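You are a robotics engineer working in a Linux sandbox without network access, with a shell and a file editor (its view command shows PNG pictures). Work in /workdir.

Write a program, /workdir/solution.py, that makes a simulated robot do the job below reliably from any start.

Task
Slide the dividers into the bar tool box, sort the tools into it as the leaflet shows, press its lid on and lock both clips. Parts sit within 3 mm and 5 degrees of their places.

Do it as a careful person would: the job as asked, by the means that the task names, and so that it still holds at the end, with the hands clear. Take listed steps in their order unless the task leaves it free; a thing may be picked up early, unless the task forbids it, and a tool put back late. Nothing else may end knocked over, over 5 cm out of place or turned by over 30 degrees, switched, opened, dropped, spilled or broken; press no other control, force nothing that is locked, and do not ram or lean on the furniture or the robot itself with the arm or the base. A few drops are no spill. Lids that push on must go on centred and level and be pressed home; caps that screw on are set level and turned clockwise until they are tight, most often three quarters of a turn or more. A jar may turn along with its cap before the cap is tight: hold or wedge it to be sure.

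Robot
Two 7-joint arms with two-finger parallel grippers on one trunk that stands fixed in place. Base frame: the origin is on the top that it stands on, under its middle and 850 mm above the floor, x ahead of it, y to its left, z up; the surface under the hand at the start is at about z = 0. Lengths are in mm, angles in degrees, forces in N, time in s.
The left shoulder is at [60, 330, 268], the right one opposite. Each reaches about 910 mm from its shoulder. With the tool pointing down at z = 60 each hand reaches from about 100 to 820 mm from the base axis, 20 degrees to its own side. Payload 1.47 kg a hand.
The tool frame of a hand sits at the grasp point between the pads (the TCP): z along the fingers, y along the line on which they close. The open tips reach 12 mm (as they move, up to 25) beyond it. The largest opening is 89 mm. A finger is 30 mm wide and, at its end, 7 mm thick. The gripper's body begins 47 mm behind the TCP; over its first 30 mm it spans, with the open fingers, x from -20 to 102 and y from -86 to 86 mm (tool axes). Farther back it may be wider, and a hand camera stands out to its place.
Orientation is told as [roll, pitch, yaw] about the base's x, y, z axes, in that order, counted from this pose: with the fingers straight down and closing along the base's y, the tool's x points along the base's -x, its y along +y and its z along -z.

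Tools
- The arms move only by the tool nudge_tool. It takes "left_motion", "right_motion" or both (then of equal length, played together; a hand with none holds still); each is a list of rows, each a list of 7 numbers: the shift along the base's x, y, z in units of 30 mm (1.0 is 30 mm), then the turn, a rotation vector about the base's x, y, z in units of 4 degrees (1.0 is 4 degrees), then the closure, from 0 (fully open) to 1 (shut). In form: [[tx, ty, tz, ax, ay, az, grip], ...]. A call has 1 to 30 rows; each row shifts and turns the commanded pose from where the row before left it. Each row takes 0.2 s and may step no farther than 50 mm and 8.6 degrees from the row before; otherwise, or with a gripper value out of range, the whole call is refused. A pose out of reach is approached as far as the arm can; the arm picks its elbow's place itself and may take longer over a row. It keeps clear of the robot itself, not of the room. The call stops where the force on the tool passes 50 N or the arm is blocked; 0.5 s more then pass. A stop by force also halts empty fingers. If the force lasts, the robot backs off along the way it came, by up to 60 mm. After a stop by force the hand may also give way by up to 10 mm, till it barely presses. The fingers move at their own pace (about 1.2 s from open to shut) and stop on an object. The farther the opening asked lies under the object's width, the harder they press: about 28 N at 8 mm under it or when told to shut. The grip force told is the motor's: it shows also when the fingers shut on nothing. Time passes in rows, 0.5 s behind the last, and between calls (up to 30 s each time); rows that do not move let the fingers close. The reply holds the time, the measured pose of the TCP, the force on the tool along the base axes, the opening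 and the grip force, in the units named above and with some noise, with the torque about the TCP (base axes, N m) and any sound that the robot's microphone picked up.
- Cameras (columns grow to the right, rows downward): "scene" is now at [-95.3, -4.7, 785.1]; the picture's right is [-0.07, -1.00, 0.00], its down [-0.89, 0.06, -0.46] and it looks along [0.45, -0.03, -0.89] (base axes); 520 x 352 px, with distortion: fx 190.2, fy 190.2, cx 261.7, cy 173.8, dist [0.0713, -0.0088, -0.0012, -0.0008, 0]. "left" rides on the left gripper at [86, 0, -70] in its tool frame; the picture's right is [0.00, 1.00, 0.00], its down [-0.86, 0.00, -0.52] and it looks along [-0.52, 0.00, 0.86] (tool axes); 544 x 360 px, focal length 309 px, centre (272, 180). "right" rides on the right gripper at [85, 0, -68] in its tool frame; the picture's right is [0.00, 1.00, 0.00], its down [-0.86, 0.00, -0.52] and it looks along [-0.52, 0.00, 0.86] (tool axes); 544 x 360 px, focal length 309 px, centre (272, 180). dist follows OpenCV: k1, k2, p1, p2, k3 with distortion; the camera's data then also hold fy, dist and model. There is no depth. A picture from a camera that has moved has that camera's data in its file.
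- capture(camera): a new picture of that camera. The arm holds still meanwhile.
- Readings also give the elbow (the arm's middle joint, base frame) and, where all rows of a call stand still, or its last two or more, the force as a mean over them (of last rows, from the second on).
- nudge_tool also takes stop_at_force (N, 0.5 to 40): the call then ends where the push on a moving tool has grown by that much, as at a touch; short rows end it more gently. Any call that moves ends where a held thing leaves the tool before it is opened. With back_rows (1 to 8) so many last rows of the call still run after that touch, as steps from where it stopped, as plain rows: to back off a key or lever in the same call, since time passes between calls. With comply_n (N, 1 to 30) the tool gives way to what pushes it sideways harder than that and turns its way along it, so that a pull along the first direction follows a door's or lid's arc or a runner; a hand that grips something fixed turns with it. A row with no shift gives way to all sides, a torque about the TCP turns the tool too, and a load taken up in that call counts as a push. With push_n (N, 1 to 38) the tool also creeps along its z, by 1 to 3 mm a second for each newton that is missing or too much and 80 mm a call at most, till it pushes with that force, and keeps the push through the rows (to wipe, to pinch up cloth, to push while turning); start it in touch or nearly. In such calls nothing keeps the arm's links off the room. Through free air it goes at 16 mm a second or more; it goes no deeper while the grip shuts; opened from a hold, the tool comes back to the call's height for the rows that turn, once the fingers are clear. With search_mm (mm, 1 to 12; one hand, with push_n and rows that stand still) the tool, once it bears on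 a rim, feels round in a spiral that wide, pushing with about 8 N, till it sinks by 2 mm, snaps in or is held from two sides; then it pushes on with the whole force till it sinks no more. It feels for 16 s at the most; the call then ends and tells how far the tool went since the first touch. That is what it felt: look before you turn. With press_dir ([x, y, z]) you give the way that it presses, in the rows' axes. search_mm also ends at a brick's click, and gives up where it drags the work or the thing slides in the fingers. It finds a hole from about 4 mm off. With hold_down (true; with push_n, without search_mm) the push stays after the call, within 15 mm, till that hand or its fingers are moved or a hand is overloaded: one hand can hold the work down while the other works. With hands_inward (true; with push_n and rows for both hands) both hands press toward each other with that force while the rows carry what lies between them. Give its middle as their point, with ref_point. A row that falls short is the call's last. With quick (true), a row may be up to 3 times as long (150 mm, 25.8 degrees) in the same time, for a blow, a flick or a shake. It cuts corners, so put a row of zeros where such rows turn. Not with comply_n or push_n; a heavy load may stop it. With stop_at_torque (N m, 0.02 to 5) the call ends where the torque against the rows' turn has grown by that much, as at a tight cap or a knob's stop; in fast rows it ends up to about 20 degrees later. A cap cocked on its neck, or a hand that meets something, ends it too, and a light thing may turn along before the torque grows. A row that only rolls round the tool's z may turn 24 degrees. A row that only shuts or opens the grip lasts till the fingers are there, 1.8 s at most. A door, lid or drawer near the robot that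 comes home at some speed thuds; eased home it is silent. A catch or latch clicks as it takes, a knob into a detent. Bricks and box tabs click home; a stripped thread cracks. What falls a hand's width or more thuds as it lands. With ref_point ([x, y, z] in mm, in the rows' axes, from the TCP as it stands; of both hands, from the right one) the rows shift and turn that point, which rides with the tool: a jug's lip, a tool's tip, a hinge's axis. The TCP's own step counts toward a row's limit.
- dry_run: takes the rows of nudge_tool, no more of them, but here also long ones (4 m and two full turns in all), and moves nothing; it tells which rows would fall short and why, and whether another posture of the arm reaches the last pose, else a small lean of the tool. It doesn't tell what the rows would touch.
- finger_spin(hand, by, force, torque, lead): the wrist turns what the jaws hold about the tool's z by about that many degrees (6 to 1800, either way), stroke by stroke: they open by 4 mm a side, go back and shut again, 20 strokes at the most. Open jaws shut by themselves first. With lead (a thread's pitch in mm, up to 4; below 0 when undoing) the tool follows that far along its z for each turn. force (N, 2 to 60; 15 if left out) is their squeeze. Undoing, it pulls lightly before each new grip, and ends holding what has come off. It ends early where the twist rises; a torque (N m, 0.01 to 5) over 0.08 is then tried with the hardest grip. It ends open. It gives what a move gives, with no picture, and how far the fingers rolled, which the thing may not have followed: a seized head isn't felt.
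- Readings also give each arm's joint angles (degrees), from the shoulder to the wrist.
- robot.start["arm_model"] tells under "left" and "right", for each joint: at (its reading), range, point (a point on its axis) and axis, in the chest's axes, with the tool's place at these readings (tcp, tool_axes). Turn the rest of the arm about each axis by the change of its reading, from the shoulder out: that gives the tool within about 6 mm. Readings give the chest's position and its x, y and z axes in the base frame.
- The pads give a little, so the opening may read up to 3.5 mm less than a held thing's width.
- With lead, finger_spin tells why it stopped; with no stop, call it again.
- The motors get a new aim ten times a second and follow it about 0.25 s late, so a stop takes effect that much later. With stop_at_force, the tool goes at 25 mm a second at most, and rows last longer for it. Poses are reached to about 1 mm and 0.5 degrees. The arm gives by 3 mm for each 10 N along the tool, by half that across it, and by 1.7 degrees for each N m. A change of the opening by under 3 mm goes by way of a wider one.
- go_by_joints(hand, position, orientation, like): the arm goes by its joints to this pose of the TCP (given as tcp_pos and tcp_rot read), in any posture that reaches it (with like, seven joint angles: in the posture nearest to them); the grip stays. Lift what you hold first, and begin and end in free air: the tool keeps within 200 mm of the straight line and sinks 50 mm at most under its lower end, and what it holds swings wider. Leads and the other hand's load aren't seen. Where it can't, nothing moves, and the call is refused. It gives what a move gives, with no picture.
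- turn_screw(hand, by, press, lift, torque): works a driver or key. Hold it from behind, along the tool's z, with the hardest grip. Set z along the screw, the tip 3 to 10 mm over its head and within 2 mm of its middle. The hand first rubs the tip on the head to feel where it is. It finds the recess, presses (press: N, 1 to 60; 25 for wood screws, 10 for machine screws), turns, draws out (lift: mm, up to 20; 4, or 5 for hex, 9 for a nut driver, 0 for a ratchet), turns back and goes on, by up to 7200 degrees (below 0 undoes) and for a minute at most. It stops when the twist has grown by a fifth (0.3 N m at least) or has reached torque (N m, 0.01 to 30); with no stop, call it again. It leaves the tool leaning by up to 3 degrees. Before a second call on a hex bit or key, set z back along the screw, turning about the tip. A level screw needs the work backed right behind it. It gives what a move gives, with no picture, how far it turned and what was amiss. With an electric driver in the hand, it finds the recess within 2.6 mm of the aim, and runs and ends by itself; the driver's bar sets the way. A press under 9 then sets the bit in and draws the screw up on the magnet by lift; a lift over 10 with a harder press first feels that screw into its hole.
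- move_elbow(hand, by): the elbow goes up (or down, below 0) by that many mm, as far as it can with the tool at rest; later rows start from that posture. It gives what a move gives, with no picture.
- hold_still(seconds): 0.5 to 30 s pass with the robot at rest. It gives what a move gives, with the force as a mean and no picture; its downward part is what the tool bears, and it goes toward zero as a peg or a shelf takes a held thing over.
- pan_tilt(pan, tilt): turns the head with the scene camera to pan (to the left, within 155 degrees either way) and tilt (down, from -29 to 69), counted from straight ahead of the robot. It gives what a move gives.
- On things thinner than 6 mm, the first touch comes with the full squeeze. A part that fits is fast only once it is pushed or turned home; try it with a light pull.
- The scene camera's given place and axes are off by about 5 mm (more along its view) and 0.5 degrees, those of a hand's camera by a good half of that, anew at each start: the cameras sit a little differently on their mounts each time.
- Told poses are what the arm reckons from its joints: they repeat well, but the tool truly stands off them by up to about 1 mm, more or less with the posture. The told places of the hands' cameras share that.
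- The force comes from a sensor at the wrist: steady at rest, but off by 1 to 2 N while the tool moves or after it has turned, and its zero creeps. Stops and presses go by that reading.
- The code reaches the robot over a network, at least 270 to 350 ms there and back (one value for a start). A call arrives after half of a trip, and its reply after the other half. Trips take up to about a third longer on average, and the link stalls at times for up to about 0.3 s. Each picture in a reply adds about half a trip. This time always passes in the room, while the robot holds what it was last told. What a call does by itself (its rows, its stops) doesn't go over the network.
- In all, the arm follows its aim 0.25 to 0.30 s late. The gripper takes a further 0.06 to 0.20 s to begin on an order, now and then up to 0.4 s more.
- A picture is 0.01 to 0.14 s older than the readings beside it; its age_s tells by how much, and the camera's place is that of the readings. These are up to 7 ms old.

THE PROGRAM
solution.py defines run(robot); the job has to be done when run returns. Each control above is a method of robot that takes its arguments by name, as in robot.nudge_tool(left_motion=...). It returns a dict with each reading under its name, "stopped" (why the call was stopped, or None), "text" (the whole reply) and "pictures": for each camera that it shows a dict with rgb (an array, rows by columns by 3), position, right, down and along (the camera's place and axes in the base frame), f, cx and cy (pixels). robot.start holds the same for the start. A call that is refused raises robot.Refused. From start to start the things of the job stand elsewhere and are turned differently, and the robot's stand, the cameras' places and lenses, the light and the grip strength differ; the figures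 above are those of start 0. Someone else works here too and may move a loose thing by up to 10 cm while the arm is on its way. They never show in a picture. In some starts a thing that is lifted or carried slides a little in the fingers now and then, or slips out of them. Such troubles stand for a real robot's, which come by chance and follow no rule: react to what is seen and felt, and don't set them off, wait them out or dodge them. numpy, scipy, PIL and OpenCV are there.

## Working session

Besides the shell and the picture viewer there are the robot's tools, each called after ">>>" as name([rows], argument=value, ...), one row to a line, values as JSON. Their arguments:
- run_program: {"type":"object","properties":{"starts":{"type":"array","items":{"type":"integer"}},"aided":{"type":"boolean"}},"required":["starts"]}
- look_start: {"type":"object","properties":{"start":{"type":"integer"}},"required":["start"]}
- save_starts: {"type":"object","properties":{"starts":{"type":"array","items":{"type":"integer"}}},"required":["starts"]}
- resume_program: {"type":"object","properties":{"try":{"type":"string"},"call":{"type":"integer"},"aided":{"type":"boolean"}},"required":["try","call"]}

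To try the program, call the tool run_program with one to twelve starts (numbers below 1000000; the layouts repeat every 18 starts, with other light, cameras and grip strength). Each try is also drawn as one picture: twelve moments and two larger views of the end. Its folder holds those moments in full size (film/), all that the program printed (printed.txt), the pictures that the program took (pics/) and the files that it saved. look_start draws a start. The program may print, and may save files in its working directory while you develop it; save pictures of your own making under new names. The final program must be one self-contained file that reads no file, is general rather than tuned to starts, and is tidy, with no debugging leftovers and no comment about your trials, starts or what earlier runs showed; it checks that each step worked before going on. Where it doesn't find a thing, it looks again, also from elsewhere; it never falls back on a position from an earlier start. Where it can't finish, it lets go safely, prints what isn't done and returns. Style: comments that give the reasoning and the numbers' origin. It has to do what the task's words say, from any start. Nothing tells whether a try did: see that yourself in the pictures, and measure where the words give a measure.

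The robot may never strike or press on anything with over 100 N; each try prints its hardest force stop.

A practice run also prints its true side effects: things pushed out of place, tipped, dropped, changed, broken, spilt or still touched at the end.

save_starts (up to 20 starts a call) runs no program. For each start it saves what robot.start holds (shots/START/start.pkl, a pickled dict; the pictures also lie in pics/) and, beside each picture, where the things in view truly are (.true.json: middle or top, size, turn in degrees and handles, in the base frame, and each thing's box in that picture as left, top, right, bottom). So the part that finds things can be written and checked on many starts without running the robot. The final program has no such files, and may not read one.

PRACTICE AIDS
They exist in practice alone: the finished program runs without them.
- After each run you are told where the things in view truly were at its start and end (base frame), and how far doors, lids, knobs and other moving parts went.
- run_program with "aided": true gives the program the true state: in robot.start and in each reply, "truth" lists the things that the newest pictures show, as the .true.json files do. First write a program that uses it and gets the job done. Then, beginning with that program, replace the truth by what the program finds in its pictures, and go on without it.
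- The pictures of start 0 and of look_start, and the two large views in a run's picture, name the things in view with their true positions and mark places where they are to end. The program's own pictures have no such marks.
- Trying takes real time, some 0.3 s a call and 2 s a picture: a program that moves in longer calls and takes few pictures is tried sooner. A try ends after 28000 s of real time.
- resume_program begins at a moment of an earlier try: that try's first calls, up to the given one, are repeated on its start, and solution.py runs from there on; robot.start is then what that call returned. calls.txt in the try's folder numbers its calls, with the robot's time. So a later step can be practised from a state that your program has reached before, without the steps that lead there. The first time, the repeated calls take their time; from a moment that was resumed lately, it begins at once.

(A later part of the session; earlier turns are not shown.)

```bash
cd /workdir/dev; cat p1_arm.py
```

```text
# ---------------------------------------------------------------------------------------------
# The room, as far as the arms have to keep clear of it
# ---------------------------------------------------------------------------------------------

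def block(x, y, top, half_x=0.0, half_y=0.0, radius=0.0, yaw=0.0, foot=-100.0):
    """An upright block with rounded corners; with a radius alone it is a cylinder."""
    return [x, y, np.cos(np.radians(yaw)), np.sin(np.radians(yaw)), half_x, half_y, radius,
            foot, top]


def blocks_in(frame, parts):
    """Blocks (x, y, top, half_x, half_y) that are given in the frame of an upright thing."""
    return [block(*apply(frame, part[:3]), *part[3:], yaw=heading(frame[:, 0])) for part in parts]


class Room:
    """Named groups of blocks above the table."""

    def __init__(self):
        # The robot's own camera mast: a round foot, a plate and a pole that leans backward.
        pole = [block(-0.13 * (z - 100), 0, z + 45, radius=26, foot=z - 45)
                for z in range(140, 800, 90)]
        self.groups = {'mast': [block(0, 0, 90, radius=48), block(-19, 0, 108, 91, 25, foot=85),
                                block(-95, 0, 860, radius=70, foot=720)] + pole}
        self.ground = [block(0, 0, 0, radius=3000)]     # the table and what is nearly as low

    def gaps(self, balls, ignore=(), extra=()):
        """Distance from each ball (x, y, z, radius) to the nearest block."""
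        rows = [b for name, group in self.groups.items() if name not in ignore for b in group]
        return self.gaps_to(balls, rows + list(extra))

    @staticmethod
    def gaps_to(balls, blocks):
        x, y, cos, sin, half_x, half_y, radius, foot, top = np.array(blocks).T
        dx, dy, z = balls[..., :1] - x, balls[..., 1:2] - y, balls[..., 2:3]
        along, across = abs(dx * cos + dy * sin) - half_x, abs(dy * cos - dx * sin) - half_y
        side = (np.hypot(np.maximum(along, 0), np.maximum(across, 0))
                + np.minimum(np.maximum(along, across), 0) - radius)
        over = np.maximum(z - top, foot - z)
        gap = (np.hypot(np.maximum(side, 0), np.maximum(over, 0))
               + np.minimum(np.maximum(side, over), 0))
        return gap.min(-1) - balls[..., 3]


# ---------------------------------------------------------------------------------------------
# The arms
# ---------------------------------------------------------------------------------------------

WIDEST = 89.0
# The links with all joints at zero, worked out from robot.start["arm_model"].
UPPER_ARM = np.array([52.5, 0.0, 293.05])
FOREARM = np.array([-77.5, 0.0, 342.55])
WRIST_TO_TCP = np.array([-76.0, 0.0, 246.9])
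TOOL_ON_FLANGE = np.diag([-1.0, -1.0, 1.0])
ELBOW = 2                                       # its row in Arm.links()
TALLEST_LOOSE_THING = 115.0                     # the standing whisk, wherever it may be moved
PARKED = np.array([-50.0, -38, 0, 120, 0, 98, 0])       # folded to its own side, hand 410 high


def tip_reach(width):
    """How far the tips stand beyond the TCP: the fingers swing on links 54.7 long."""
    return np.sqrt(54.7 ** 2 - (width / 2 - 9) ** 2) - 29.3


def hand_balls(width):
    """The hand as balls in the tool's frame, measured in pictures from the other hand."""
    tip, half = tip_reach(width), width / 2
    side = [(x, half + 3.5, tip - up, 3.5) for x in (-12, 0, 12) for up in (3.5, 14, 25, 36)]
    side += [(x, half + 8, tip - up, 5.5) for x in (-4, 4) for up in (15, 24, 33)]
    side += [(x, half + out, tip - up, 7) for x in (-8, 8)
             for out, up in ((10, 45), (18, 54), (27, 62))]
    side += [(0, 46 + 0.72 * half, -43 - 0.45 * half, 9), (0, 38 + 0.86 * half, tip - 66, 8)]
    side += [(0, y, z, r) for z, r in ((-67, 21), (-90, 27), (-118, 34)) for y in (10, 53 - r)]
    middle = [(-39, 0, -88, 19), (-39, 0, -108, 19),            # the box on the hand's back
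              (88, 0, -72, 21), (62, 0, -92, 10),               # the camera and its stalk
              (0, 0, -160, 42), (0, 0, -200, 44)]
    return np.array(side + [(x, -y, z, r) for x, y, z, r in side] + middle, float)


def place_balls(frames, balls):
    """Balls given in a frame, in base axes; frames may be an array of poses."""
    middle = balls[:, :3] @ np.swapaxes(frames[..., :3, :3], -1, -2) + frames[..., None, :3, 3]
    return np.concatenate([middle, np.broadcast_to(balls[:, 3:], middle.shape[:-1] + (1,))], -1)


def ball_gap(some, others):
    apart = length(some[..., :, None, :3] - others[..., None, :, :3])
    return (apart - some[..., :, None, 3] - others[..., None, :, 3]).min((-1, -2))


class Arm:
    """One arm: its readings, its postures and its moves."""

    def __init__(self, robot, name, room):
        self.robot, self.name, self.room = robot, name, room
        model = robot.start['arm_model'][name]
        self.side = 1 if name == 'left' else -1
        self.shoulder = np.add(model['point'][0], robot.start['chest position'])
        self.limits = np.array(model['range']).T
        # The left arm counts its four rolling joints the other way round.
        self.signs = np.array([-self.side, 1] * 3 + [-self.side])
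        self.other = None
        self.closure = 0.0
        self.heard = ''             # sounds since this was last cleared
        self.load = None            # what the hand carries, as balls in the tool's frame
        self.read(robot.start)
        self.aim = self.pose        # the commanded pose, from which the next rows count
        self.camera = inverse(self.pose) @ View(robot.start['pictures'][name]).told
        self.trail = []             # the last postures: they lead back out of a tight spot
        self.mount = np.eye(4)      # from the camera's told pose to its true one

    def read(self, reply):
        roll, pitch, yaw = reply[self.name + '_tcp_rot']
        self.pose = tool_pose(reply[self.name + '_tcp_pos'], yaw, pitch, roll)
        self.joints = np.array(reply[self.name + '_joint angles'], float)
        self.width = reply[self.name + '_width']
        self.squeeze = reply[self.name + '_finger_force']

    def take(self, reply):
        width = self.width
        self.read(reply)
        self.other.read(reply)
        self.heard += ' '.join(line for line in reply['text'].split('\n') if 'heard' in line)
        fell_short = 'out of reach' in reply['text']
        if reply['stopped'] or fell_short:
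            self.aim = self.pose
        # Fingers that have lost their thing run on freely to the opening that was asked for.
        empty = self.squeeze < 2 or self.width < (1 - self.closure) * WIDEST + 1.2
        if self.load is not None and (empty or 'left the tool' in reply['text']):
            self.let_go(width + 6)
            raise Lost(f'it slipped out of the {self.name} hand')
        if fell_short:
            raise NoWay(f'the {self.name} arm fell short')
        return reply

    # Kinematics

    def links(self, joints):
        """The arm as balls from the upper arm to the wrist, and the tool's pose."""
        q = np.asarray(joints) * self.signs
        upper = rot(2, q[..., 0]) @ rot(1, q[..., 1]) @ rot(2, q[..., 2])
        fore = upper @ rot(1, q[..., 3])
        last = fore @ rot(2, q[..., 4]) @ rot(1, q[..., 5])
        elbow = self.shoulder + upper @ UPPER_ARM
        wrist = elbow + fore @ FOREARM
        middles = [self.shoulder + upper @ (UP * z) for z in (100, 200)] + [elbow]
        middles += [elbow + fore @ np.array([-77.5, 0, z]) for z in (60, 130, 200, 270)]
        middles += [wrist, wrist + last @ np.array([-70.0, 0, 10])]
        radii = np.array([70, 65, 85, 65, 55, 55, 60, 65, 52.0])[:, None]
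        middles = np.stack(middles, -2)
        balls = np.concatenate([middles, np.broadcast_to(radii, middles.shape[:-1] + (1,))], -1)
        tool = np.tile(np.eye(4), q.shape[:-1] + (1, 1))
        tool[..., :3, :3] = last @ rot(2, q[..., 6]) @ TOOL_ON_FLANGE
        tool[..., :3, 3] = wrist + last @ WRIST_TO_TCP
        return balls, tool

    def postures(self, goal):
        """All postures that reach a pose, solved in closed form for each angle of joint 7."""
        q7 = np.arange(-172.0, 173, 2)
        last = goal[:3, :3] @ TOOL_ON_FLANGE @ rot(2, -q7)
        span = goal[:3, 3] - last @ WRIST_TO_TCP - self.shoulder
        a, b = length(UPPER_ARM), length(FOREARM)
        found = []
        with np.errstate(invalid='ignore', divide='ignore'):
            q4 = np.degrees(np.arccos(((span ** 2).sum(1) - a * a - b * b) / (2 * a * b))
                            + np.arctan2(*UPPER_ARM[::2]) - np.arctan2(*FOREARM[::2]))
            in_fore = rot(1, -q4) @ UPPER_ARM + FOREARM
            in_last = np.einsum('nji,nj->ni', last, span)
            first = np.degrees(np.arcsin(-in_last[:, 1] / in_fore[:, 0]))
            for q5, sign in itertools.product((first, wrap(180 - first)), (1, -1)):
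                q6 = np.degrees(np.arctan2(in_fore[:, 0] * np.cos(np.radians(q5)), in_fore[:, 2])
                                - np.arctan2(in_last[:, 0], in_last[:, 2]))
                upper = last @ rot(1, -q6) @ rot(2, -q5) @ rot(1, -q4)
                q1 = np.degrees(np.arctan2(sign * upper[:, 1, 2], sign * upper[:, 0, 2]))
                q2 = sign * np.degrees(np.arccos(np.clip(upper[:, 2, 2], -1, 1)))
                q3 = np.degrees(np.arctan2(sign * upper[:, 2, 1], -sign * upper[:, 2, 0]))
                # With the upper arm upright, joints 1 and 3 do the same: then joint 1 does it all.
                both = np.degrees(np.arctan2(upper[:, 1, 0], upper[:, 0, 0]))
                q1, q2, q3 = np.where(abs(q2) < 2.2, np.outer((1, 0, 0), both), (q1, q2, q3))
                found.append(np.stack([q1, q2, q3, q4, q5, wrap(q6), q7], 1))
        found = np.vstack(found) * self.signs
        # Upper arm and forearm are never rolled over: getting there would swing the hand widely.
        plain = (abs(found[:, [0, 2, 4]]) < (125, 100, 125)).all(1)
        return found[plain & (self.margin(found) > 2)]

    def margin(self, joints):
        return np.minimum(joints - self.limits[0], self.limits[1] - joints).min(-1)

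    def body(self, joints=None):
        balls, tool = self.links(self.joints if joints is None else joints)
        return np.vstack([balls, place_balls(tool, hand_balls(self.width))])

    def column(self):
        return [block(*self.shoulder[:2], top, radius=radius, foot=foot)
                for foot, top, radius in ((0, 12, 64), (0, 170, 50), (170, 330, 75))]

    def columns(self):
        return self.column() + self.other.column()

    def link_gap(self, balls):
        """Least distance of the links to the room, the table and the two arms' columns."""
        outer = balls[..., ELBOW + 3:, :]
        return np.minimum.reduce([self.room.gaps(balls[..., :ELBOW + 3, :]).min(-1),
                                  self.room.gaps(outer, extra=self.columns()).min(-1),
                                  (balls[..., 2] - balls[..., 3]).min(-1)])

    def hand_gap(self, frames, width, ignore=(), load=None):
        """Least distance of the hand, and of its load, to the room."""
        balls = hand_balls(width) if load is None else np.vstack([hand_balls(width), load])
        balls = place_balls(frames, balls)
        # Heights are known much better than places, so a little room above the ground will do.
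        return np.minimum(self.room.gaps(balls, ignore, self.columns()),
                          12 * Room.gaps_to(balls, self.room.ground)).min(-1)

    def plan(self, path, other_joints=PARKED):
        """(cost, posture at path[0]) from which the arm best follows a path of nearby poses."""
        other = self.other.body(other_joints)
        first = self.postures(path[0])
        hands = place_balls(np.array(path), hand_balls(WIDEST))
        # The robot lets a hand come no nearer than about 60 to the other arm's column.
        to_column = Room.gaps_to(hands, self.other.column()).min()
        if not len(first) or to_column < 58:
            return np.inf, None
        first = joints = first[np.argsort(self.strain(first))[:90:3]]
        worst = np.zeros(len(first))
        for index, goal in enumerate(path):
            if index:
                options = self.postures(goal)
                if not len(options):
                    return np.inf, None
                steps = length(joints[:, None] - options)
                joints = options[steps.argmin(1)]
                worst = np.where(steps.min(1) > 90, np.inf, worst)
            balls = self.links(joints)[0]
            apart = np.minimum(ball_gap(balls, other), ball_gap(hands[index], other))
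            gap = np.minimum(self.link_gap(balls), apart - 10)
            cost = self.strain(joints) + np.maximum(50 - gap, 0) / 12
            worst = np.maximum(worst, np.where(gap < 8, np.inf, cost))
        return worst.min() + max(85 - to_column, 0) / 5, first[worst.argmin()]

    def strain(self, joints):
        """Small with the elbow on top, the joints far from their stops and the arm bent."""
        return ((joints[..., 2] / 60) ** 2 + (joints[..., 4] / 80) ** 2
                + (joints[..., 6] / 250) ** 2 + (np.maximum(25 - self.margin(joints), 0) / 10) ** 2
                + (np.maximum(60 - joints[..., 3], 0) / 15) ** 2
                + (np.maximum(joints[..., 0] - 55, 0) / 25) ** 2
                + (np.minimum(joints[..., 5] - 15, 0) / 40) ** 2)

    def spare(self, joints, ease):
        """The room that postures have beyond what is wanted, a column for each kind of obstacle.

        The robot itself refuses moves that come too near its own parts, so these margins may
        be eased without danger.
        """
        balls, tools = self.links(joints)
        hand = place_balls(tools, hand_balls(self.width)[::3])
        lowest = hand if self.load is None else place_balls(tools, self.load)
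        return np.stack([
            self.link_gap(balls) - 25,
            self.hand_gap(tools, self.width, load=self.load) - 25,
            (lowest[..., 2] - lowest[..., 3]).min(-1) - TALLEST_LOOSE_THING,
            Room.gaps_to(hand, self.room.groups['mast']).min(-1) - 45 + ease,
            Room.gaps_to(hand, self.other.column()).min(-1) - 70 + ease,
            ball_gap(np.concatenate([balls, hand], -2), self.other.body()) - 60 + ease,
            ball_gap(hand, balls[..., :ELBOW + 1, :]) - 65 + ease], -1)

    def outward(self, point):
        """The yaw that puts the camera on the side away from the shoulder: joint 7 is then 0."""
        return heading(np.asarray(point)[:2] - self.shoulder[:2]) + 180

    def stops(self, joints):
        """Postures by way of which the arm might get to this one."""
        stops = []
        for shift, share in itertools.product(
                ((0, 0, 80), (0, 0, 160), (0, 0, 250), (110, 0, 30), (220, 0, 80),
                 (60, 110, 30), (60, -110, 30)), (0.5, 0.0, 1.0)):
            like = self.joints + share * (joints - self.joints)
            options = self.postures(shifted(self.links(like)[1], shift))
            if len(options):
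                stops.append(options[length(options - like).argmin()])
        for swing, q7 in itertools.product((35, 0, 60, -40), (self.joints[6], joints[6])):
            stops.append(np.array([swing, -35, 0, 122, 0, 93, q7]))     # folded, hand 360 high
        return np.array(stops + self.trail)

    def way(self, joints, refused, ease):
        """The shortest chain of clear, even runs of the joints that ends in this posture."""
        def clear(start, end):
            share = np.linspace(0, 1, int(abs(end - start).max() / 4) + 3)[:, None]
            spare = self.spare(start + share * (end - start), ease)
            # Ends that are themselves near something must not rule the run out.
            wanted = np.minimum(spare[0] + 40 * share, spare[-1] + 40 * share[::-1]) - 4
            return ((spare >= np.minimum(wanted, 0)).all()
                    and all(abs(leg - [start, end]).max() > 5 for leg in refused))

        if clear(self.joints, joints):
            return [joints]
        stops, chains = self.stops(joints), [[self.joints]]
        least = self.spare(np.array([self.joints, joints]), ease).min(0, initial=0)
        stops = stops[(self.spare(stops, ease) >= least).all(1)]
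        for chain in chains:        # breadth first: the list grows while it is read
            reached = np.array([clear(chain[-1], stop) for stop in stops], bool)
            for stop in stops[reached]:
                if clear(stop, joints):
                    return chain[1:] + [stop, joints]
                chains.append(chain + [stop])
            stops = stops[~reached]
        return None

    # Moves

    def travel(self, goal, joints=None):
        """Go through free air by the joints."""
        if joints is None:
            cost, joints = self.plan([goal])
            if not np.isfinite(cost):
                raise NoWay(f'the {self.name} arm does not reach {goal[:3, 3].round()}')
        refused = []
        for _ in range(12):
            chain = self.way(joints, refused, 0) or self.way(joints, refused, 30)
            if chain is None:
                break
            try:
                for stop in chain:
                    began = self.joints
                    self.swing(stop, goal if stop is joints else self.links(stop)[1])
                return
            except self.robot.Refused:
                refused += [np.array([start, stop]) for start in (began, self.joints)]
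        raise NoWay(f'the {self.name} arm finds no clear way to {goal[:3, 3].round()}')

    def swing(self, joints, goal):
        """One even run of the joints, halved while it bulges more than go_by_joints allows."""
        track = self.links(np.linspace(self.joints, joints, 11))[1]
        points = track[:, :3, 3]
        bulge = length(points - np.linspace(points[0], points[-1], 11)).max()
        if bulge > 150 or points[:, 2].min() < min(points[0, 2], points[-1, 2]) - 35:
            self.swing((self.joints + joints) / 2, track[5])
        angles = Rotation.from_matrix(goal[:3, :3] @ FINGERS_DOWN).as_euler('xyz', degrees=True)
        reply = self.robot.go_by_joints(hand=self.name, position=goal[:3, 3].tolist(),
                                        orientation=angles.tolist(), like=joints.tolist())
        self.aim, self.trail = goal, [self.joints] + self.trail[:4]
        if self.take(reply)['stopped']:
            raise Trouble(reply['stopped'])

    def rows(self, path, step):
        """Rows along a path of poses, each at most `step` mm and 8 degrees long."""
        rows = []
        for start, end in zip(path, path[1:]):
            shift, turn = difference(start, end)
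            count = int(max(length(shift) / step, length(turn) / min(8, step))) + 1
            rows += [(shift / count / 30).tolist() + (turn / count / 4).tolist()
                     + [self.closure]] * count
        return rows

    def send(self, rows, **options):
        return self.take(self.robot.nudge_tool(**{self.name + '_motion': rows}, **options))

    def move(self, *path, step=30.0, **options):
        """Go along straight lines.  Returns False if a stop ended the move."""
        rows = self.rows((self.aim,) + path, step)
        self.aim = path[-1]
        for first in range(0, len(rows), 30):
            if self.send(rows[first:first + 30], **options)['stopped']:
                return False
        return True

    def steer(self, goal, step=30.0, **options):
        """Like move, but makes up for the present offset between the aim and the true pose."""
        shift, turn = difference(self.pose, goal)
        aim = pose(self.aim[:3, 3] + shift, turn_of(turn) @ self.aim[:3, :3])
        return self.move(aim, step=step, **options)

    def feel(self, goal, force, step=5.0):
        """Go toward a pose until something resists; returns the distance that is left."""
        left = np.inf
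        for _ in range(4):
            if self.steer(goal, step, stop_at_force=force):
                return 0.0
            # A thing that slides in the fingers jolts the wrist too, but not twice at one spot.
            before, left = left, length(difference(self.pose, goal)[0])
            if left < 5 or before - left < 1.5:
                break
        return left

    def press(self, force, direction, *path, wait=2.0, **options):
        """Bear on something with a force along a path or, with none, for some seconds."""
        rows = self.rows(path, 2.8) or [[0.0] * 6 + [self.closure]] * round(5 * wait)
        self.send(rows, push_n=force, press_dir=direction.tolist(), **options)
        self.aim = self.pose

    def grip(self, width):
        self.closure = float(np.clip(1 - width / WIDEST, 0, 1))
        self.send([[0.0] * 6 + [self.closure]])

    def let_go(self, width):
        self.load = None
        self.grip(width)

    def park(self):
        if abs(self.joints - PARKED).max() > 10:
            self.travel(self.links(PARKED)[1], PARKED)

    # Looking

    def view(self):
        picture = self.robot.capture(camera=self.name)['pictures'][self.name]
        hidden = hand_balls(self.width)[:-6]
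        if self.load is not None:
            hidden = np.vstack([hidden, self.load])
        return View(picture, self.mount, place_balls(self.pose, hidden))

    def look(self, target, distance, spins=range(0, 360, 30), tilts=(0, 15, 30, 45)):
        """A picture of a point, from as straight above it as the room allows."""
        if self.load is None and self.width < WIDEST - 4:
            self.grip(WIDEST)
        self.other.park()
        for tilt in tilts:
            goals = np.array([pose(target, rot(2, toward) @ rot(1, tilt) @ rot(2, spin - toward))
                              @ pose(UP * distance, roll=180) @ inverse(self.camera)
                              for toward in (range(0, 360, 60) if tilt else [0]) for spin in spins])
            options = []
            for goal in goals[self.hand_gap(goals, self.width, load=self.load) > 25]:
                cost, joints = self.plan([goal])
                if cost < 9:
                    options.append((cost + abs(joints - self.joints).max() / 100, goal, joints))
            for _, goal, joints in sorted(options, key=lambda option: option[0])[:3]:
                try:
                    self.travel(goal, joints)
                    return self.view()
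                except NoWay:
                    continue
        raise NoWay(f'the {self.name} camera cannot be brought over {np.round(target)}')
```

```bash
cd /workdir/dev; cat p3_things.py
```

```text
# ---------------------------------------------------------------------------------------------
# The things.  Their sizes were measured in pictures and by touch.
# ---------------------------------------------------------------------------------------------

FLOOR, RIM, LID_TOP = 4.0, 86.0, 90.0           # heights of the box
TRAY_FLOOR = 6.0
HALF_TURN = pose(yaw=180)

# The tool's pose in a thing's frame, the width that is gripped, and the opening on the way in.
Grasp = collections.namedtuple('Grasp', 'cost frame width opening')

# How a thing is slid in its compartment: the tips' height above its middle, the hand's yaw, the
# openings to reach in with and to hold it, and along which of the box's axes the fingers have
# room to go to it; along the other they fetch it as they close.
Slide = collections.namedtuple('Slide', 'height yaw free holding axes')


def pinch(at, width, yaw=0.0, pitch=0.0, inset=0.0):
    """The tool's pose with the finger tips `inset` beyond a point."""
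    return tool_pose(at, yaw, pitch) @ pose([0, 0, inset - tip_reach(width)])


class Hold:
    """Moves a held thing by its own poses, which are given in some frame."""

    def __init__(self, arm, in_hand, frame):
        self.arm, self.in_hand, self.frame = arm, in_hand, frame

    def tool(self, where):
        return self.frame @ where @ inverse(self.in_hand)

    def go(self, where, step=30.0):
        self.arm.steer(self.tool(where), step)

    def feel(self, where, force, step=5.0):
        return self.arm.feel(self.tool(where), force, step)

    def set_down(self, where, force=3.0):
        """Lower the thing till it stands.  It may hang some 15 mm lower than it was gripped."""
        self.go(raised(where, 80))
        return self.feel(raised(where, -3), force) < 20


class Thing:
    """How a thing looks, how it is gripped and how it goes into its place in the box."""

    half = None                 # half of its size along its own axes
    pieces = None
    sure = 0.6                  # the least agreement of its outlines with a close view
    near_enough = 2.0           # the task allows 3; the rest is for the error of the measurement
    round = False               # the same all round its z axis
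    squeeze_to = 0.0            # the opening that is asked for to hold it
    slack = 6.0                 # how far the fingers can open in its compartment
    carry_height = TALLEST_LOOSE_THING + 5      # of its lowest point
    slide = None

    def __init__(self, name, place=None):
        self.name, self.place = name, place
        self.pose = None
        self.packed = False

    def looks(self, frame):
        """Its pieces as they show in this pose."""
        return self.pieces

    def freedom(self, frame):
        """How it can differ from this pose while it stays on the table: see fit."""
        return (0, 1) if self.round and abs(frame[2, 2]) > 0.9 else (0, 1, 5)

    def spins(self):
        """The turns about its z axis that leave it as it was."""
        return [pose(yaw=yaw) for yaw in range(0, 360, 18 if self.round else 180)]

    def rests(self):
        """The ways in which it can lie on the table, the handiest first."""
        return [pose()]

    def rough_grasps(self):
        """Grasps that serve to set it down elsewhere, or to stand it up."""
        return self.grasps()

    def heights(self, frame):
        """Its lowest and its highest point."""
        reach = abs(frame[2, :3]) * self.half
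        reach = length(reach[:2]) + reach[2] if self.round else reach.sum()
        return frame[2, 3] - reach, frame[2, 3] + reach

    def covers(self, points):
        return (abs(apply(inverse(self.pose), points)) < self.half + 4).all(-1).any()

    def balls(self):
        radius = np.clip(self.half.min(), 6, 27)
        rows = [np.linspace(-h, h, int(np.ceil(h / 20)) + 1) for h in (self.half - radius).clip(0)]
        return np.array([(*middle, radius) for middle in itertools.product(*rows)])

    def blocks(self):
        top = self.heights(self.pose)[1]
        if self.round and abs(self.pose[2, 2]) > 0.99:
            return [block(*self.pose[:2, 3], top, radius=self.half[0])]
        plan = np.float32(apply(self.pose, slab(*self.half))[:, :2])
        middle, (long, wide), yaw = cv2.minAreaRect(plan)
        return [block(*middle, top, long / 2, wide / 2, yaw=yaw)]

    def close_view(self, arm):
        top = at_height(self.pose, self.heights(self.pose)[1])
        return arm.look(top[:3, 3], 170 + 0.6 * self.half[0])

    def misplacement(self, box):
        """The shift, in the box's axes, and the angle by which it is off its place."""
        now = inverse(box) @ self.pose
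        angle = angle_between(now[:3, 2], self.place[:3, 2])
        if not self.round:
            angle = max(angle, abs(wrap(angle_between(now[:3, 0], self.place[:3, 0]), 180)))
        return now[:3, 3] - self.place[:3, 3], angle

    def confined(self, frame):
        """A pose in the box as it was seen, corrected for what is known by other means."""
        return frame

    def releases(self, grasp):
        """The poses in the box in which it may be let go."""
        return [self.place, self.place @ HALF_TURN]

    def asides(self):
        """The shifts from its place that are tried in turn as long as it catches."""
        return 2.5 * np.array([(0, 0, 0), (1, 0, 0), (0, 1, 0), (-1, 0, 0), (0, -1, 0)])

    def put(self, hold, where):
        """Bring it down from above the box; tells whether it felt right."""
        return hold.set_down(where)

    def nudge(self, job, shift):
        """Correct a small misplacement without lifting it; False if that cannot be done."""
        height, yaw, free, holding, axes = self.slide
        shift = shift * axes
        arm, tool = job.reach_in([pinch(self.place[:3, 3] + shift + UP * height, free, yaw + turn)
                                  for turn in (0, 180)], free, 33)
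        if arm.feel(tool, 4, step=3) > 2:
            return False
        arm.grip(holding)
        arm.move(shifted(arm.aim, -job.box.pose[:3, :3] @ shift), step=2)
        arm.grip(free)
        return True


class Box(Thing):
    half = np.array([127, 97, 43.0])
    sure = 0.4
    clips = [Piece(slab((end * 142, end * 153.5), 43.5, (53,)), BLUE, 1,
                   lambda points: abs(points[:, 0]) > 147) for end in (1, -1)]
    pieces = clips + [Piece(slab(119.3, 90.3, (RIM,), 5), DARK),
                      Piece(slab(123, 94, (RIM,), 6), LIGHT),
                      Piece(slab(120.6, 90.8, (FLOOR,), 3), ANY, 0.5)]
    # The label and the dividers' guides tell its front from its back.
    marks = [Piece(slab(30, (-92,), (41, 57)), ANY, 2)] + [
        Piece(apply(pose([x, y, 0], yaw=yaw), slab((-4, 0), 3.5, (FLOOR, 48)))) for x, y, yaw in
        ((120, 41.5, 0), (-120, 41.5, 180), (-120, -25, 180), (-40.5, -90, -90), (40.5, -90, -90))]

    def heights(self, frame):
        return frame[2, 3], frame[2, 3] + RIM

    def blocks(self):
        """The walls, the open clips and their hinges."""
        return blocks_in(self.pose, [part for s in (1, -1) for part in (
            (s * 123.5, 0, RIM, 3.5, 97), (0, s * 93.5, RIM, 127, 3.5),
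            (s * 140, 0, 60, 14, 45), (s * 130, 0, 74, 5, 52))])

    def close_view(self, arm):
        """From 270 above, the whole box fits into a picture that lies along it."""
        middle, yaw = apply(self.pose, [0, 0, 50]), heading(self.pose[:, 0])
        try:
            return arm.look(middle, 270, spins=(yaw, yaw + 180), tilts=(0, 15))
        except NoWay:
            return arm.look(middle, 330)


class Divider(Thing):
    near_enough = 2.8

    def __init__(self, name, size, place):
        super().__init__(name, place)
        self.half = np.array([size / 2, 1.5, 27.5])
        self.pieces = [Piece(slab(*self.half), BLUE)]
        self.proud = np.inf     # how far it stands above its seat, at the most, as last felt

    def grasps(self):
        # A cross divider has ribs in its middle; held beside them it tilts when it slides.
        spots = [(0, 3)] if self.half[0] != 64 else [(0, 13), (23, 3), (-23, 3), (40, 3), (-40, 3)]
        return [Grasp(abs(pitch) / 15 + shallow / 7 + abs(x) / 12,
                      pinch([x, 0, 10.5 - width + shallow], width, 0, pitch), width, width + 14)
                for x, width in spots for shallow in (0, 7) for pitch in (0, 20, -20)
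                if not (x and pitch)]

    def confined(self, frame):
        """Its ends are hidden in the guides, but the walls leave it no room to shift that way."""
        across = self.place[:3, 1] * (inverse(self.place) @ frame)[1, 3]
        return pose(self.place[:3, 3] + across + UP * np.clip(self.proud, 0, 45), frame[:3, :3])

    def misplacement(self, box):
        """That of the worse end: one that has missed its guide is at least 5 off."""
        ends = [[-self.half[0], 0, 0], [self.half[0], 0, 0]]
        shifts = apply(inverse(box) @ self.pose, ends) - apply(self.place, ends)
        return max(shifts, key=length), super().misplacement(box)[1]

    def asides(self):
        return np.outer((0, 2, -2), self.place[:3, 1])

    def put(self, hold, where):
        """One end is laid against the box's wall and slid down it into the guide."""
        lead = -1 if where[:2, 0].sum() > 0 else 1
        corner = np.array([lead * self.half[0], 0, -27.5])
        # The long one has only 2 mm of play between two walls, so it enters one end first.
        tilt = 4 * lead * (self.half[0] > 100)

        def at(beyond, height, pitch=0.0):
            moved = pose(corner + [lead * beyond, 0, height - FLOOR], pitch=pitch)
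            return where @ moved @ pose(-corner)

        hold.go(at(-3.5, RIM + 18, tilt))
        height = RIM - 9 + hold.feel(at(-3.5, RIM - 10, tilt), 3)
        if height > RIM - (3 if tilt else 6):
            return False
        hold.go(at(1.8, height, tilt), step=2)
        if tilt:
            hold.feel(at(1.6, height), 4, step=2)
        self.proud = hold.feel(at(1.0, FLOOR - 4), 6) - 4
        return self.proud < 16

    def nudge(self, job, shift):
        """One that is in its guides but stands proud is pressed home."""
        if length(shift[:2]) > self.near_enough or shift[2] < 1:
            return False
        top = self.place @ pinch([0, 0, 27.5], 0, 90)
        arm, tool = job.reach_in([top, top @ HALF_TURN], 0, shift[2] + 10)
        before, self.proud = self.proud, arm.feel(raised(tool, -10), 12, step=3) - 10
        return self.proud < before - 1


class Charger(Thing):
    half = np.array([20, 12, 29.0])
    slide = Slide(-4, 0, 34, 0, (1, 0, 0))
    pieces = [Piece(slab(19.5, 11.5, (12,), 2), LIGHT, 0.5),
              Piece(slab(20, 12, (-29, 13), 2), ANY, 1.5)]

    def grasps(self):
        return [Grasp(abs(pitch) / 15, pinch([0, 0, 3], 24, 0, pitch, 7), 24, 44)
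                for pitch in (0, 15, -15, 30, -30)]

    def rests(self):
        return [pose(), pose(roll=90), pose(pitch=90)]

    def rough_grasps(self):
        return [Grasp(abs(pitch) / 30, pinch([0, 0, -3], width, yaw, pitch, -2), width, width + 16)
                for pitch in (0, 20, -20, 45, -45) for width, yaw in ((24, 0), (40, 90))]

    def releases(self, grasp):
        """A leaning hand has to lean away from the end wall."""
        return [where for where in super().releases(grasp) if (where @ grasp.frame)[0, 2] < 0.01]


class Roll(Thing):
    half = np.array([29, 29, 20.0])
    sure, round, slack = 0.72, True, 5.0
    slide = Slide(12, 90, 1, 11, (1, 1, 0))     # fingers that are 11 apart just fill its hole
    pieces = [Piece(ring(29, 20)), Piece(ring(20.2, 20), DARK, 2), Piece(ring(29, -20, 20))]

    def grasps(self):
        """Its compartment has no room for two fingers beside it, so its wall is pinched."""
        return [Grasp(0, pinch([20.7, 0, 4], 17, yaw), 16.7, 28) for yaw in (90, -90)]

    def rests(self):
        return [pose(), pose(pitch=90)]

    def rough_grasps(self):
        return [Grasp(abs(pitch) / 60, pinch([0, 0, 3], 58, 0, pitch, 5), 57.5, 78)
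                for pitch in (0, 20, -20, 45, -45, 60, -60)]

    def releases(self, grasp):
        return [shifted(self.place, [-7, 0, 0])]        # leaves room for the outer finger


class Cup(Thing):
    half = np.array([26.3, 26.3, 24.0])
    sure, round, slack = 0.7, True, 10.0
    squeeze_to = 45.0           # thin plastic: this presses with about 15 N
    slide = Slide(14, 0, 64, squeeze_to, (1, 1, 0))
    pieces = [Piece(ring(26.8, 24), LIGHT, 0.5), Piece(ring(24.8, 24), DARK, 0.5),
              Piece(ring(26.3, 24)),
              Piece(np.vstack([ring(25, 22), ring(17, -24)]), ANY, 1, lambda p: p[:, 2] < 18)]

    def grasps(self):
        return [Grasp(abs(pitch) / 15, pinch([0, 0, 20], 52, 0, pitch, 8), 51.5, 72)
                for pitch in (0, 15, -15, 30, -30)]

    def rests(self):
        return [pose(), pose(pitch=79), pose(pitch=180)]

    def rough_grasps(self):
        return [Grasp(0, pinch([0, 0, 22], 52, 0, pitch, 5), 51.5, 72)
                for pitch in (0, 40, -40, 60, -60)]


class Whisk(Thing):
    half = np.array([27, 27, 52.5])
    sure, round, slack = 0.48, True, 4.0
    slide = Slide(16.5, 90, 47, 36, (0, 1, 0))  # no room beside it: the tips hold it from above
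    pieces = [Piece(ring(27, 52)), Piece(ring(27, -52, 52)),
              Piece(np.vstack([ring(23.5, 46), ring(11, -5)]), DARK)]
    # When it lies, its handle and its head show through the clear case.
    lying = [Piece(ring(11.3, -49.5, -5), BROWN, 1, lambda points: points[:, 2] < -7),
             Piece(np.vstack([ring(12.5, 0), ring(20.5, 18), ring(23.5, 30), ring(24, 38)]),
                   BROWN, 1, lambda points: abs(points[:, 2] - 20) < 17.5),
             Piece(ring(13.5, -5, 0), DARK, 0.5), Piece(ring(27, -52, 52))]

    def looks(self, frame):
        return self.pieces if abs(frame[2, 2]) > 0.7 else self.lying

    def grasps(self):
        """Aslant, so that the hand clears the table both while it stands and when it lies."""
        return [Grasp(abs(60 - abs(pitch)) / 20, pinch([0, 0, 36], 54, 0, pitch, 5), 53.2, 76)
                for pitch in (60, -60, 75, -75, 45, -45, 85, -85)]

    def rests(self):
        return [pose(), pose(pitch=90)]

    def rough_grasps(self):
        return [Grasp(0, pinch([0, 0, 36], 54, 0, pitch, 5), 53.2, 72)
                for pitch in (0, 20, -20, 45, -45, 60, -60)]

    def releases(self, grasp):
        """Its foot is on the floor, the held end 12 degrees up: only the tips fit beside it."""
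        return [pose([78, -77.5, FLOOR], roll=12) @ pose([0, 52.5, 27], roll=-90)
                @ pose(yaw=90 * np.sign(grasp.frame[0, 2]))]

    def put(self, hold, where):
        hold.go(shifted(where, [0, 3, 92]))
        hold.feel(shifted(where, [0, 3, 25]), 3)
        return hold.feel(raised(where, -3), 3) < 20


def bundle(half_length):
    """Seven straws: six of them lie round the middle one."""
    ends = [6.7 * np.exp(1j * turn) + 3.3 * np.exp(1j * (turn + aside))
            for turn in np.arange(6) * np.pi / 3 for aside in (-0.4, 0.4)]
    return np.array([(x, p.real, p.imag) for x in (-half_length, half_length) for p in ends])


class Straws(Thing):
    """The hand does not fit into their lane, so one end is set down and the other let sink."""

    half = np.array([100, 10, 9.0])
    slack, carry_height = 4.0, 150.0
    incline = skid = off_wall = None

    def grasps(self):
        return [Grasp(pitch / 20 + abs(roll) / 4,
                      pose([84 - pitch / 3, 0, pitch / 4 + abs(roll) / 5], roll=roll)
                      @ pinch([0, 0, -6], 20, 0, pitch) @ spin, 19.2, 27)
                for roll in (0, 15, -15) for pitch in (0, 20) for spin in self.spins()
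                if not (roll and pitch)]

    def blocks(self):
        return blocks_in(self.pose, [(0, 0, 3, 100, 10), (0, 0, 9, 100, 6.5)])

    def releases(self, grasp):
        roll = np.degrees(np.arctan(grasp.frame[2, 1] / grasp.frame[1, 1]))
        return [shifted(self.place, [0, 0.7, 0]) @ spin
                @ pose([self.skid - 100, 0, -9], pitch=-self.incline)
                @ pose([100, 0, 9], roll=-roll) for spin in self.spins()]

    def put(self, hold, where):
        hold.go(shifted(where, [0, -self.off_wall, 100]))
        left = hold.feel(shifted(where, [0, -self.off_wall, 5]), 2)
        if left > 25:
            return False
        hold.go(raised(where, 5 + 1.2 * left), step=2)
        hold.feel(raised(where, -4), 1.5, step=2)
        return True


class WhiteStraws(Straws):
    sure = 0.45
    pieces = [Piece(bundle(100), LIGHT), Piece(bundle(13.2), GREEN)]
    incline, skid, off_wall = 28.5, 5.0, 4.0    # the outer finger has to stay above the rim


class BlackStraws(Straws):
    sure = 0.3
    pieces = [Piece(bundle(100), DARK, 2),
              Piece(bundle(14), LIGHT, 1, lambda points: abs(points[:, 0]) > 13.9)]
    incline, skid, off_wall = 19.5, 1.0, 0.0    # the inner finger has to stay above the divider


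class Lid(Thing):
    half = np.array([127, 97, 18.0])
    sure, slack = 0.65, 16.0
    home = False                # whether it has been heard or felt to go home
    pieces = [Piece(slab(48, 7, (10, 18), 1), BLUE),            # the handle
              Piece(slab(119, 89, (-8,), 4), YELLOW),           # inside its blue seal
              Piece(slab(127, 97, (-18, -5), 2))]

    def grasps(self):
        return [Grasp(abs(pitch) / 10, pinch([0, 0, 2 + abs(pitch) / 6], 14, 0, pitch), 14, 40)
                for pitch in (0, 20, -20)]

    def blocks(self):
        return blocks_in(self.pose, [(0, 0, -5, 127, 97), (0, 0, 18, 48, 7)])

    def confined(self, frame):
        """Once it is home, the box's rim centres it."""
        return self.place if self.home else raised(frame, 4)

    def asides(self):
        return np.vstack([super().asides(), super().asides()[1:] @ rot(2, 45) * 1.5])

    def put(self, hold, where):
        """Where it has caught on the rim it stands 3 or more too high."""
        hold.go(raised(where, 25))
        hold.arm.heard = ''
        proud = hold.feel(raised(where, -8), 15, step=3) - 8
        self.home = 'snap' in hold.arm.heard
        return self.home or abs(proud) < 1.5

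    def nudge(self, job, shift):
        """Press on its handle, and feel whether that is at the right height."""
        top = shifted(self.place, shift * (1, 1, 0))
        arm, tool = job.reach_in([top @ pinch([0, 0, 18], 0, yaw) for yaw in (90, -90)], 0, 25)
        arm.heard = ''
        proud = arm.feel(raised(tool, -15), 25, step=3) - 15
        self.home = 'snap' in arm.heard or abs(proud) < 1.5
        return self.home


def packing_list():
    """The leaflet's steps in their order, with each thing's place in the box."""
    return [
        Divider('long divider', 238, pose([0, 41.5, 31.5])),
        Divider('left cross divider', 128, pose([-40.5, -25, 31.5], yaw=90)),
        Divider('right cross divider', 128, pose([40.5, -25, 31.5], yaw=90)),
        Divider('short divider', 77, pose([-81, -25, 31.5])),
        Charger('charger', pose([-81, 8.25, 33])),
        Roll('sticker roll', pose([-81, -58.25, 24])),
        *(Cup(f'cup {n + 1}', pose([0, -25, 28 + 14 * n])) for n in range(3)),
        Whisk('whisk', pose([81, -25, 31], roll=-90)),
        WhiteStraws('white straws', pose([0, 79.3, 13])),
        BlackStraws('black straws', pose([0, 58.7, 13])),
        Lid('lid', pose([0, 0, 97]))]
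```

```bash
cd /workdir/dev; sed -n 1,330p p4_job.py
```

```text
# ---------------------------------------------------------------------------------------------
# The job
# ---------------------------------------------------------------------------------------------

TABLE_MIDDLE, TABLE_REACH = pose([300, 0, 0]), (360, 660)       # all that the hands can get at
LEAFLET = [Piece(apply(pose(pitch=27), slab((0,), 210, 148.5)), LIGHT)]     # A3, leaning back
LEAFLET_EDGES = [Piece(slab(67, 210, (z,)), LIGHT, 1, lambda p, z=z: p[:, 0] * z > 5000)
                 for z in (-132, 132)]
PITCHERS = [Piece(corners * scale + at, cue)
            for scale, at in ((1, 0), ([0.95, 0.95, 0.9], [159, -130, 0]))
            for corners, cue in ((ring(92, 298), LIGHT),
                                 (np.vstack([ring(96, 270, 295), ring(72, 0)]), ANY))]
TRAY = [Piece(slab(140, 155, (10,), 8), YELLOW)]
RACK = [(0, 0, 0), (75, -40, 0), (-75, -40, 0), (-95, -80, 0)]      # the dividers' pegs on a tray

# A clip is 28 long, turns about x = 130.5, z = 70 and hangs with its outer corner 39 degrees
# below that.  The fingers' inner corner (x, z) comes down outside it and then follows its arc,
# which is stretched in height because the clip's end rolls along the fingers.
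CLIP_DESCENT = [(159, 125), (159, 27)]
CLIP_STROKE = [(131.5 + 28 * np.cos(turn), 49 + 38 * np.sin(turn))
               for turn in np.radians([-39, -12, 17, 46, 70])]
SHUT_CLIP = [Piece(slab((123, 135), 43.5, (96,)), BLUE, 1, lambda points: points[:, 0] > 128)]

STRAIGHT_ENOUGH = 3.5       # the task allows 5 degrees

Route = collections.namedtuple('Route', 'cost arm grasp spin joints where into_box')
Team = collections.namedtuple('Team', 'cost arm path joints press press_joints')


def views_of(frame, views, count=3):
    """The views that show a pose nearest to their middle."""
    point = frame[None, :3, 3]
    views = sorted(views, key=lambda view: abs(view.project(point)[0] - view.centre)
                   + 300 * (not view.shows(view.project(point))[0]))
    return views[:count]


def detect(pieces, start, views, radius, turns=(0,), count=4, settle=None):
    """(agreement, pose) for the likeliest poses of a thing, the best first."""
    found = []
    for frame in search(pieces, start, views, radius, turns, count):
        frame = settle(frame) if settle else frame
        near = views_of(frame, views)
        frame = fit(pieces, frame, near, (0, 1, 5) if len(turns) > 1 else (0, 1),
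                    reaches=(5, 3, 2, 1.5))
        found.append((agreement(pieces, frame, near), frame))
    return sorted(found, key=lambda option: -option[0])


def polish(thing, frame, views):
    """(agreement, pose) after fits from all round a pose: one alone can stick at a wrong edge."""
    pieces, free = thing.looks(frame), thing.freedom(frame)
    best = agreement(pieces, frame, views), frame
    level = rot(2, heading(frame[:, 0 if abs(frame[2, 2]) > 0.7 else 2]))
    offsets = [(x, y, 0) for x in range(-25, 26, 5) for y in (-5, 0, 5) if abs(x * y) <= 25]
    offsets += [(0, y, turn) for y in (-2, 2) for turn in (-2.5, 2.5) if 5 in free]
    for _ in range(3):
        score, frame = best
        for x, y, turn in offsets:
            start = pose(frame[:3, 3] + level @ (x, y, 0), rot(2, turn) @ frame[:3, :3])
            found = fit(pieces, start, views, free)
            best = max(best, (agreement(pieces, found, views), found), key=lambda pair: pair[0])
        if best[0] < score + 0.02:
            break
    return best


class Job:
    def __init__(self, robot):
        self.robot = robot
        self.room = Room()
        self.arms = left, right = Arm(robot, 'left', self.room), Arm(robot, 'right', self.room)
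        left.other, right.other = right, left
        self.box = Box('box')
        self.things = packing_list()
        self.trays = []
        self.open_clips = {'right clip': 0, 'left clip': 180}
        # The arms' ideas of one spot differ by 2 to 3 mm, so each goes by its own camera.
        self.box_seen_by = None
        self.working = left
        self.doubted = np.inf       # see still_there

    # Finding things

    def note(self, thing, frame):
        thing.pose = frame
        self.room.groups[thing.name] = thing.blocks()

    def ground(self, point):
        """The height of what a thing stands on there."""
        for frame, half, height in [(self.box.pose, (120, 90), FLOOR)] + [
                (tray, (140, 155), TRAY_FLOOR) for tray in self.trays]:
            if frame is not None and all(abs(apply(inverse(frame), point)[:2]) < half):
                return height
        return 0.0

    def grounded(self, thing, frame):
        if thing is self.box:
            return at_height(frame, 0)
        return raised(frame, self.ground(frame[:3, 3]) - thing.heights(frame)[0])

    def spot(self, thing, views, start, radius, turn=180, count=3, sure=None):
        """Find a thing within so many mm and degrees of a pose, where no other one is known."""
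        step = min(15, 300 / length(thing.half[:2]))
        turns = np.arange(-turn, turn, step) if 5 in thing.freedom(start) else (0,)
        for score, frame in detect(thing.looks(start), start, views, radius, turns, count,
                                   lambda frame: self.grounded(thing, frame)):
            if score >= (sure or thing.sure) and not self.taken(thing, frame):
                self.note(thing, frame)
                return True
        return False

    def taken(self, thing, frame):
        """Whether a thing in this pose would run through another one."""
        if thing is self.box:
            lid = self.things[-1]
            return lid.pose is not None and lid.covers(apply(frame, UP * 20))
        spine = apply(frame, np.outer(np.linspace(-0.7, 0.7, 21), [thing.half[0], 0, 0]))
        return any(other.covers(spine) for other in self.things
                   if other is not thing and other.pose is not None)

    def note_leaflet(self, frame):
        slope = [(0.51 * z + 33, 0, z + 5, 100, 210) for z in range(0, 265, 12)]
        beside = [(200, -600, 200, 200, 380)]           # a basket and bottles stand to its right
        self.room.groups['leaflet'] = blocks_in(at_height(frame, 0), slope + beside)

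    def find_tall_things(self):
        """The leaflet and two pitchers stand in the arms' way; the head's camera finds them."""
        views = []
        for pan in (0, 25):
            self.robot.pan_tilt(pan=pan, tilt=56)
            views.append(View(self.robot.capture(camera='scene')['pictures']['scene']))
        found = []
        for rough, pieces in ((LEAFLET_EDGES, LEAFLET), (PITCHERS, PITCHERS)):
            start = pose([650, 0, 133 * (pieces is LEAFLET)])
            frames = [fit(pieces, frame, views, reaches=(12, 8, 8)) for frame in
                      search(rough, start, views, (250, 700), range(-30, 31, 3), 5, step=5)]
            found.append(max(frames, key=lambda frame: agreement(pieces, frame, views)))
        leaflet, pitchers = found
        self.note_leaflet(leaflet)
        # Bodies and handles, 15 mm larger than they are because this camera is coarse.
        self.room.groups['pitchers'] = [
            block(*apply(pitchers, top), radius=radius) for top, radius in (
                ((-8, -8, 309), 112), ((-109, 30, 280), 40),
                ((140, -138, 285), 108), ((15, -160, 260), 35))]
        self.room.groups['unseen'] = [block(300, y, 260, 500, 200) for y in (900, -900)]
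        return leaflet

    def survey(self, aside=0):
        """Pictures of the whole table, from 430 above it."""
        views = []
        for arm in self.arms[::-1]:
            for x, y in ((340, 540), (430, 330), (450, 90), (270, 180), (120, 110)):
                target = [x + aside, arm.side * (y - aside), 0]
                spins = arm.outward(target) + 90 + aside + np.array([0, 30, -30])
                try:
                    views.append(arm.look(target, 430, spins))
                except NoWay:
                    continue
        return views

    def calibrate(self, arm):
        """Views of the box from several sides agree only if the camera's mount is right."""
        views, frame = [], self.box.pose
        for x, distance, spin in ((-90, 340, 0), (0, 270, 0), (0, 270, 180), (90, 340, 180)):
            for turn in (0, 30, -30):
                try:
                    views.append(arm.look(apply(frame, [x, 0, 50]), distance,
                                          [heading(frame[:, 0]) + spin + turn]))
                    break
                except NoWay:
                    continue
        # The box has many parallel edges, so a fit has to begin within 3 mm of the truth.
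        fits = []
        for guess in itertools.product((-3, 3), (-3, 3), (-9, -3, 3, 9)):
            arm.mount[:] = pose(guess)
            start = search(Box.pieces, frame, views, 12, np.arange(-3, 4, 1.5))[0]
            found = fit(Box.pieces, start, views, mount=arm.mount)
            fits.append((agreement(Box.pieces, found, views), found, arm.mount.copy()))
        _, frame, arm.mount[:] = max(fits, key=lambda option: option[0])
        frame = fit(Box.pieces, frame, views, mount=arm.mount)
        self.note(self.box, max((frame, frame @ HALF_TURN),
                                key=lambda frame: agreement(Box.marks, frame, views)))
        return views

    def take_stock(self):
        for arm in self.arms:
            arm.park()
        leaflet = self.find_tall_things()
        views, lid = [], self.things[-1]
        for aside in (0, 50, -50):
            views += self.survey(aside)
            self.trays = [frame for _, frame in detect(TRAY, TABLE_MIDDLE, views, TABLE_REACH,
                                                       np.arange(0, 180, 1.5))[:2]]
            # The lid comes first because it could be taken for the box.
            self.spot(lid, views, raised(TABLE_MIDDLE, 24), TABLE_REACH, 90)
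            if self.spot(self.box, views, TABLE_MIDDLE, TABLE_REACH, 90, 6, sure=0.3):
                break
        else:
            raise Trouble('the box is nowhere to be seen')
        for tray in self.trays:
            self.room.ground += blocks_in(tray, [(0, 0, TRAY_FLOOR, 140, 155)])
        for arm in self.arms:
            views += self.calibrate(arm)
        self.note_leaflet(fit(LEAFLET, leaflet, views, reaches=(25, 15, 8, 5)))
        dividers = self.things[:4]
        rack = [Piece(slab(*divider.half) + at, BLUE) for divider, at in zip(dividers, RACK)]
        score, frame = detect(rack, raised(TABLE_MIDDLE, TRAY_FLOOR + 27.5), views, TABLE_REACH,
                              np.arange(0, 360, 2), 12)[0]
        if score > 0.5:
            self.room.groups['pegs'] = blocks_in(frame, [(0, -40, -20, 135, 46)])
            for divider, at in zip(dividers, RACK):
                self.note(divider, frame @ pose(at))
        for thing in sorted(self.things[4:], key=lambda thing: isinstance(thing, Cup)):
            self.spot(thing, views, raised(TABLE_MIDDLE, thing.half[2] + 3), TABLE_REACH, 90, 8,
                      sure=0.85 * thing.sure)

    def hunt(self, thing):
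        """Search the whole table again, and then from other standpoints."""
        for aside in (0, 50, -50):
            if self.spot(thing, self.survey(aside), raised(TABLE_MIDDLE, thing.half[2] + 3),
                         TABLE_REACH, 90, 10, sure=0.85 * thing.sure):
                return
        raise Trouble(f'the {thing.name} is nowhere to be seen')

    def locate(self, thing, arm):
        """A close view of a thing, which is sought farther and farther if it has been moved."""
        for attempt in range(5):
            before, view = thing.pose, thing.close_view(arm)
            if self.spot(thing, [view], before, 18, 12, 2):
                if length(difference(before, thing.pose)[0]) < 12:
                    self.note(thing, polish(thing, thing.pose, [view])[1])
                    return view
            elif attempt or not self.spot(thing, [arm.look(before[:3, 3], 400)], before, 130, 90):
                self.hunt(thing)
        raise Trouble(f'the {thing.name} cannot be made out')

    def see_box(self, arm):
        view = self.locate(self.box, arm)
        self.box_seen_by = arm
        return view

    def still_there(self, thing, arm):
        """A last look from the hand that is about to grip.  It is a poor view, so a doubt that
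        a closer look has not borne out is not raised again."""
        if length(thing.pose[:3, 3] - self.doubted) < 5:
            return True
        pieces, views = thing.looks(thing.pose), [arm.view()]
        frame = fit(pieces, thing.pose, views, (0, 1), reaches=(3, 1.5))
        there = agreement(pieces, frame, views) > 0.6 * thing.sure
        self.doubted = np.inf if there else thing.pose[:3, 3]
        return there

    def box_has_moved(self, arm):
        """The load may hide the box, so it counts as moved only if it shows better elsewhere."""
        box, views = self.box, [arm.view()]
        score, frame = detect(box.pieces, box.pose, views, 120, np.arange(-30, 31, 2), 2)[0]
        return (length(difference(box.pose, frame)[0]) > 15
                and score > max(box.sure, agreement(box.pieces, box.pose, views) + 0.15))

    def near_place(self, thing):
        shift, angle = thing.misplacement(self.box.pose)
        return length(shift[:2]) < 25 and angle < 25

    def inspect(self, thing, arm):
        """Measure where a thing has come to lie in the box."""
        self.forget(thing)
        views = [self.see_box(arm)]
        start = self.box.pose @ thing.place
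        turns = np.arange(-12, 13, 3) if 5 in thing.freedom(start) else (0,)
        frame = detect(thing.looks(start), start, views, 12, turns, 2)[0][1]
        score, frame = polish(thing, frame, views)
        if score < 0.6 * thing.sure:
            raise Trouble('it is not to be seen near its place')
        self.note(thing, self.box.pose @ thing.confined(inverse(self.box.pose) @ frame))

    def forget(self, thing):
        thing.pose = None
        self.room.groups.pop(thing.name, None)

    # Choosing how to take a thing

    def contents(self):
        return ['box'] + [thing.name for thing in self.things if thing.packed]

    @staticmethod
    def hover(tool, thing, in_hand):
        return raised(tool, thing.carry_height - thing.heights(tool @ in_hand)[0])

    @staticmethod
    def easiest(arm, paths, width, ignore):
        """(cost, index, first posture) of the best of some straight ways down."""
        best = (np.inf, None, None)
        if not paths:
            return best
        paths = np.array([np.linspace(*path, 4) for path in paths])
        gaps = arm.hand_gap(paths, width, ignore).min(1)
        for index in np.argsort(-gaps):
            tightness = max(45 - gaps[index], 0) / 12 + max(5 - gaps[index], 0) / 3
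            if gaps[index] < 0 or tightness >= best[0]:
                break
            cost, joints = arm.plan(paths[index][[0, -1]])
            if cost + tightness < best[0]:
                best = (cost + tightness, index, joints)
        return best

    def best_route(self, thing, grasps, releases, ignore, failed):
        """The arm and the grasp that suit both the pick and one of the releases best."""
        best = Route(np.inf, *[None] * 6)
        spins, around = thing.spins(), ['pegs']
        if self.near_place(thing):      # the fingers fit in only the way in which they came out
            spins, around = [pose(), HALF_TURN], self.contents()
        for grasp, arm in itertools.product(grasps, self.arms):
            def descents(frames):
                tools = [frame @ grasp.frame for frame in frames]
                return [(self.hover(tool, thing, inverse(grasp.frame)), tool) for tool in tools]

            cost = grasp.cost + 5 * sum(np.allclose(route.grasp.frame, grasp.frame)
                                        for route in failed if route.arm is arm)
            if cost >= best.cost:
                continue
            pick, spin, joints = self.easiest(arm, descents(thing.pose @ s for s in spins),
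                                              grasp.opening, around + [thing.name])
            if cost + pick >= best.cost:
                continue
            frames = releases(grasp)
            put, index, _ = self.easiest(arm, descents(self.box.pose @ f for f in frames),
                                         grasp.width, ignore + [thing.name])
            if cost + pick + put < best.cost:
```

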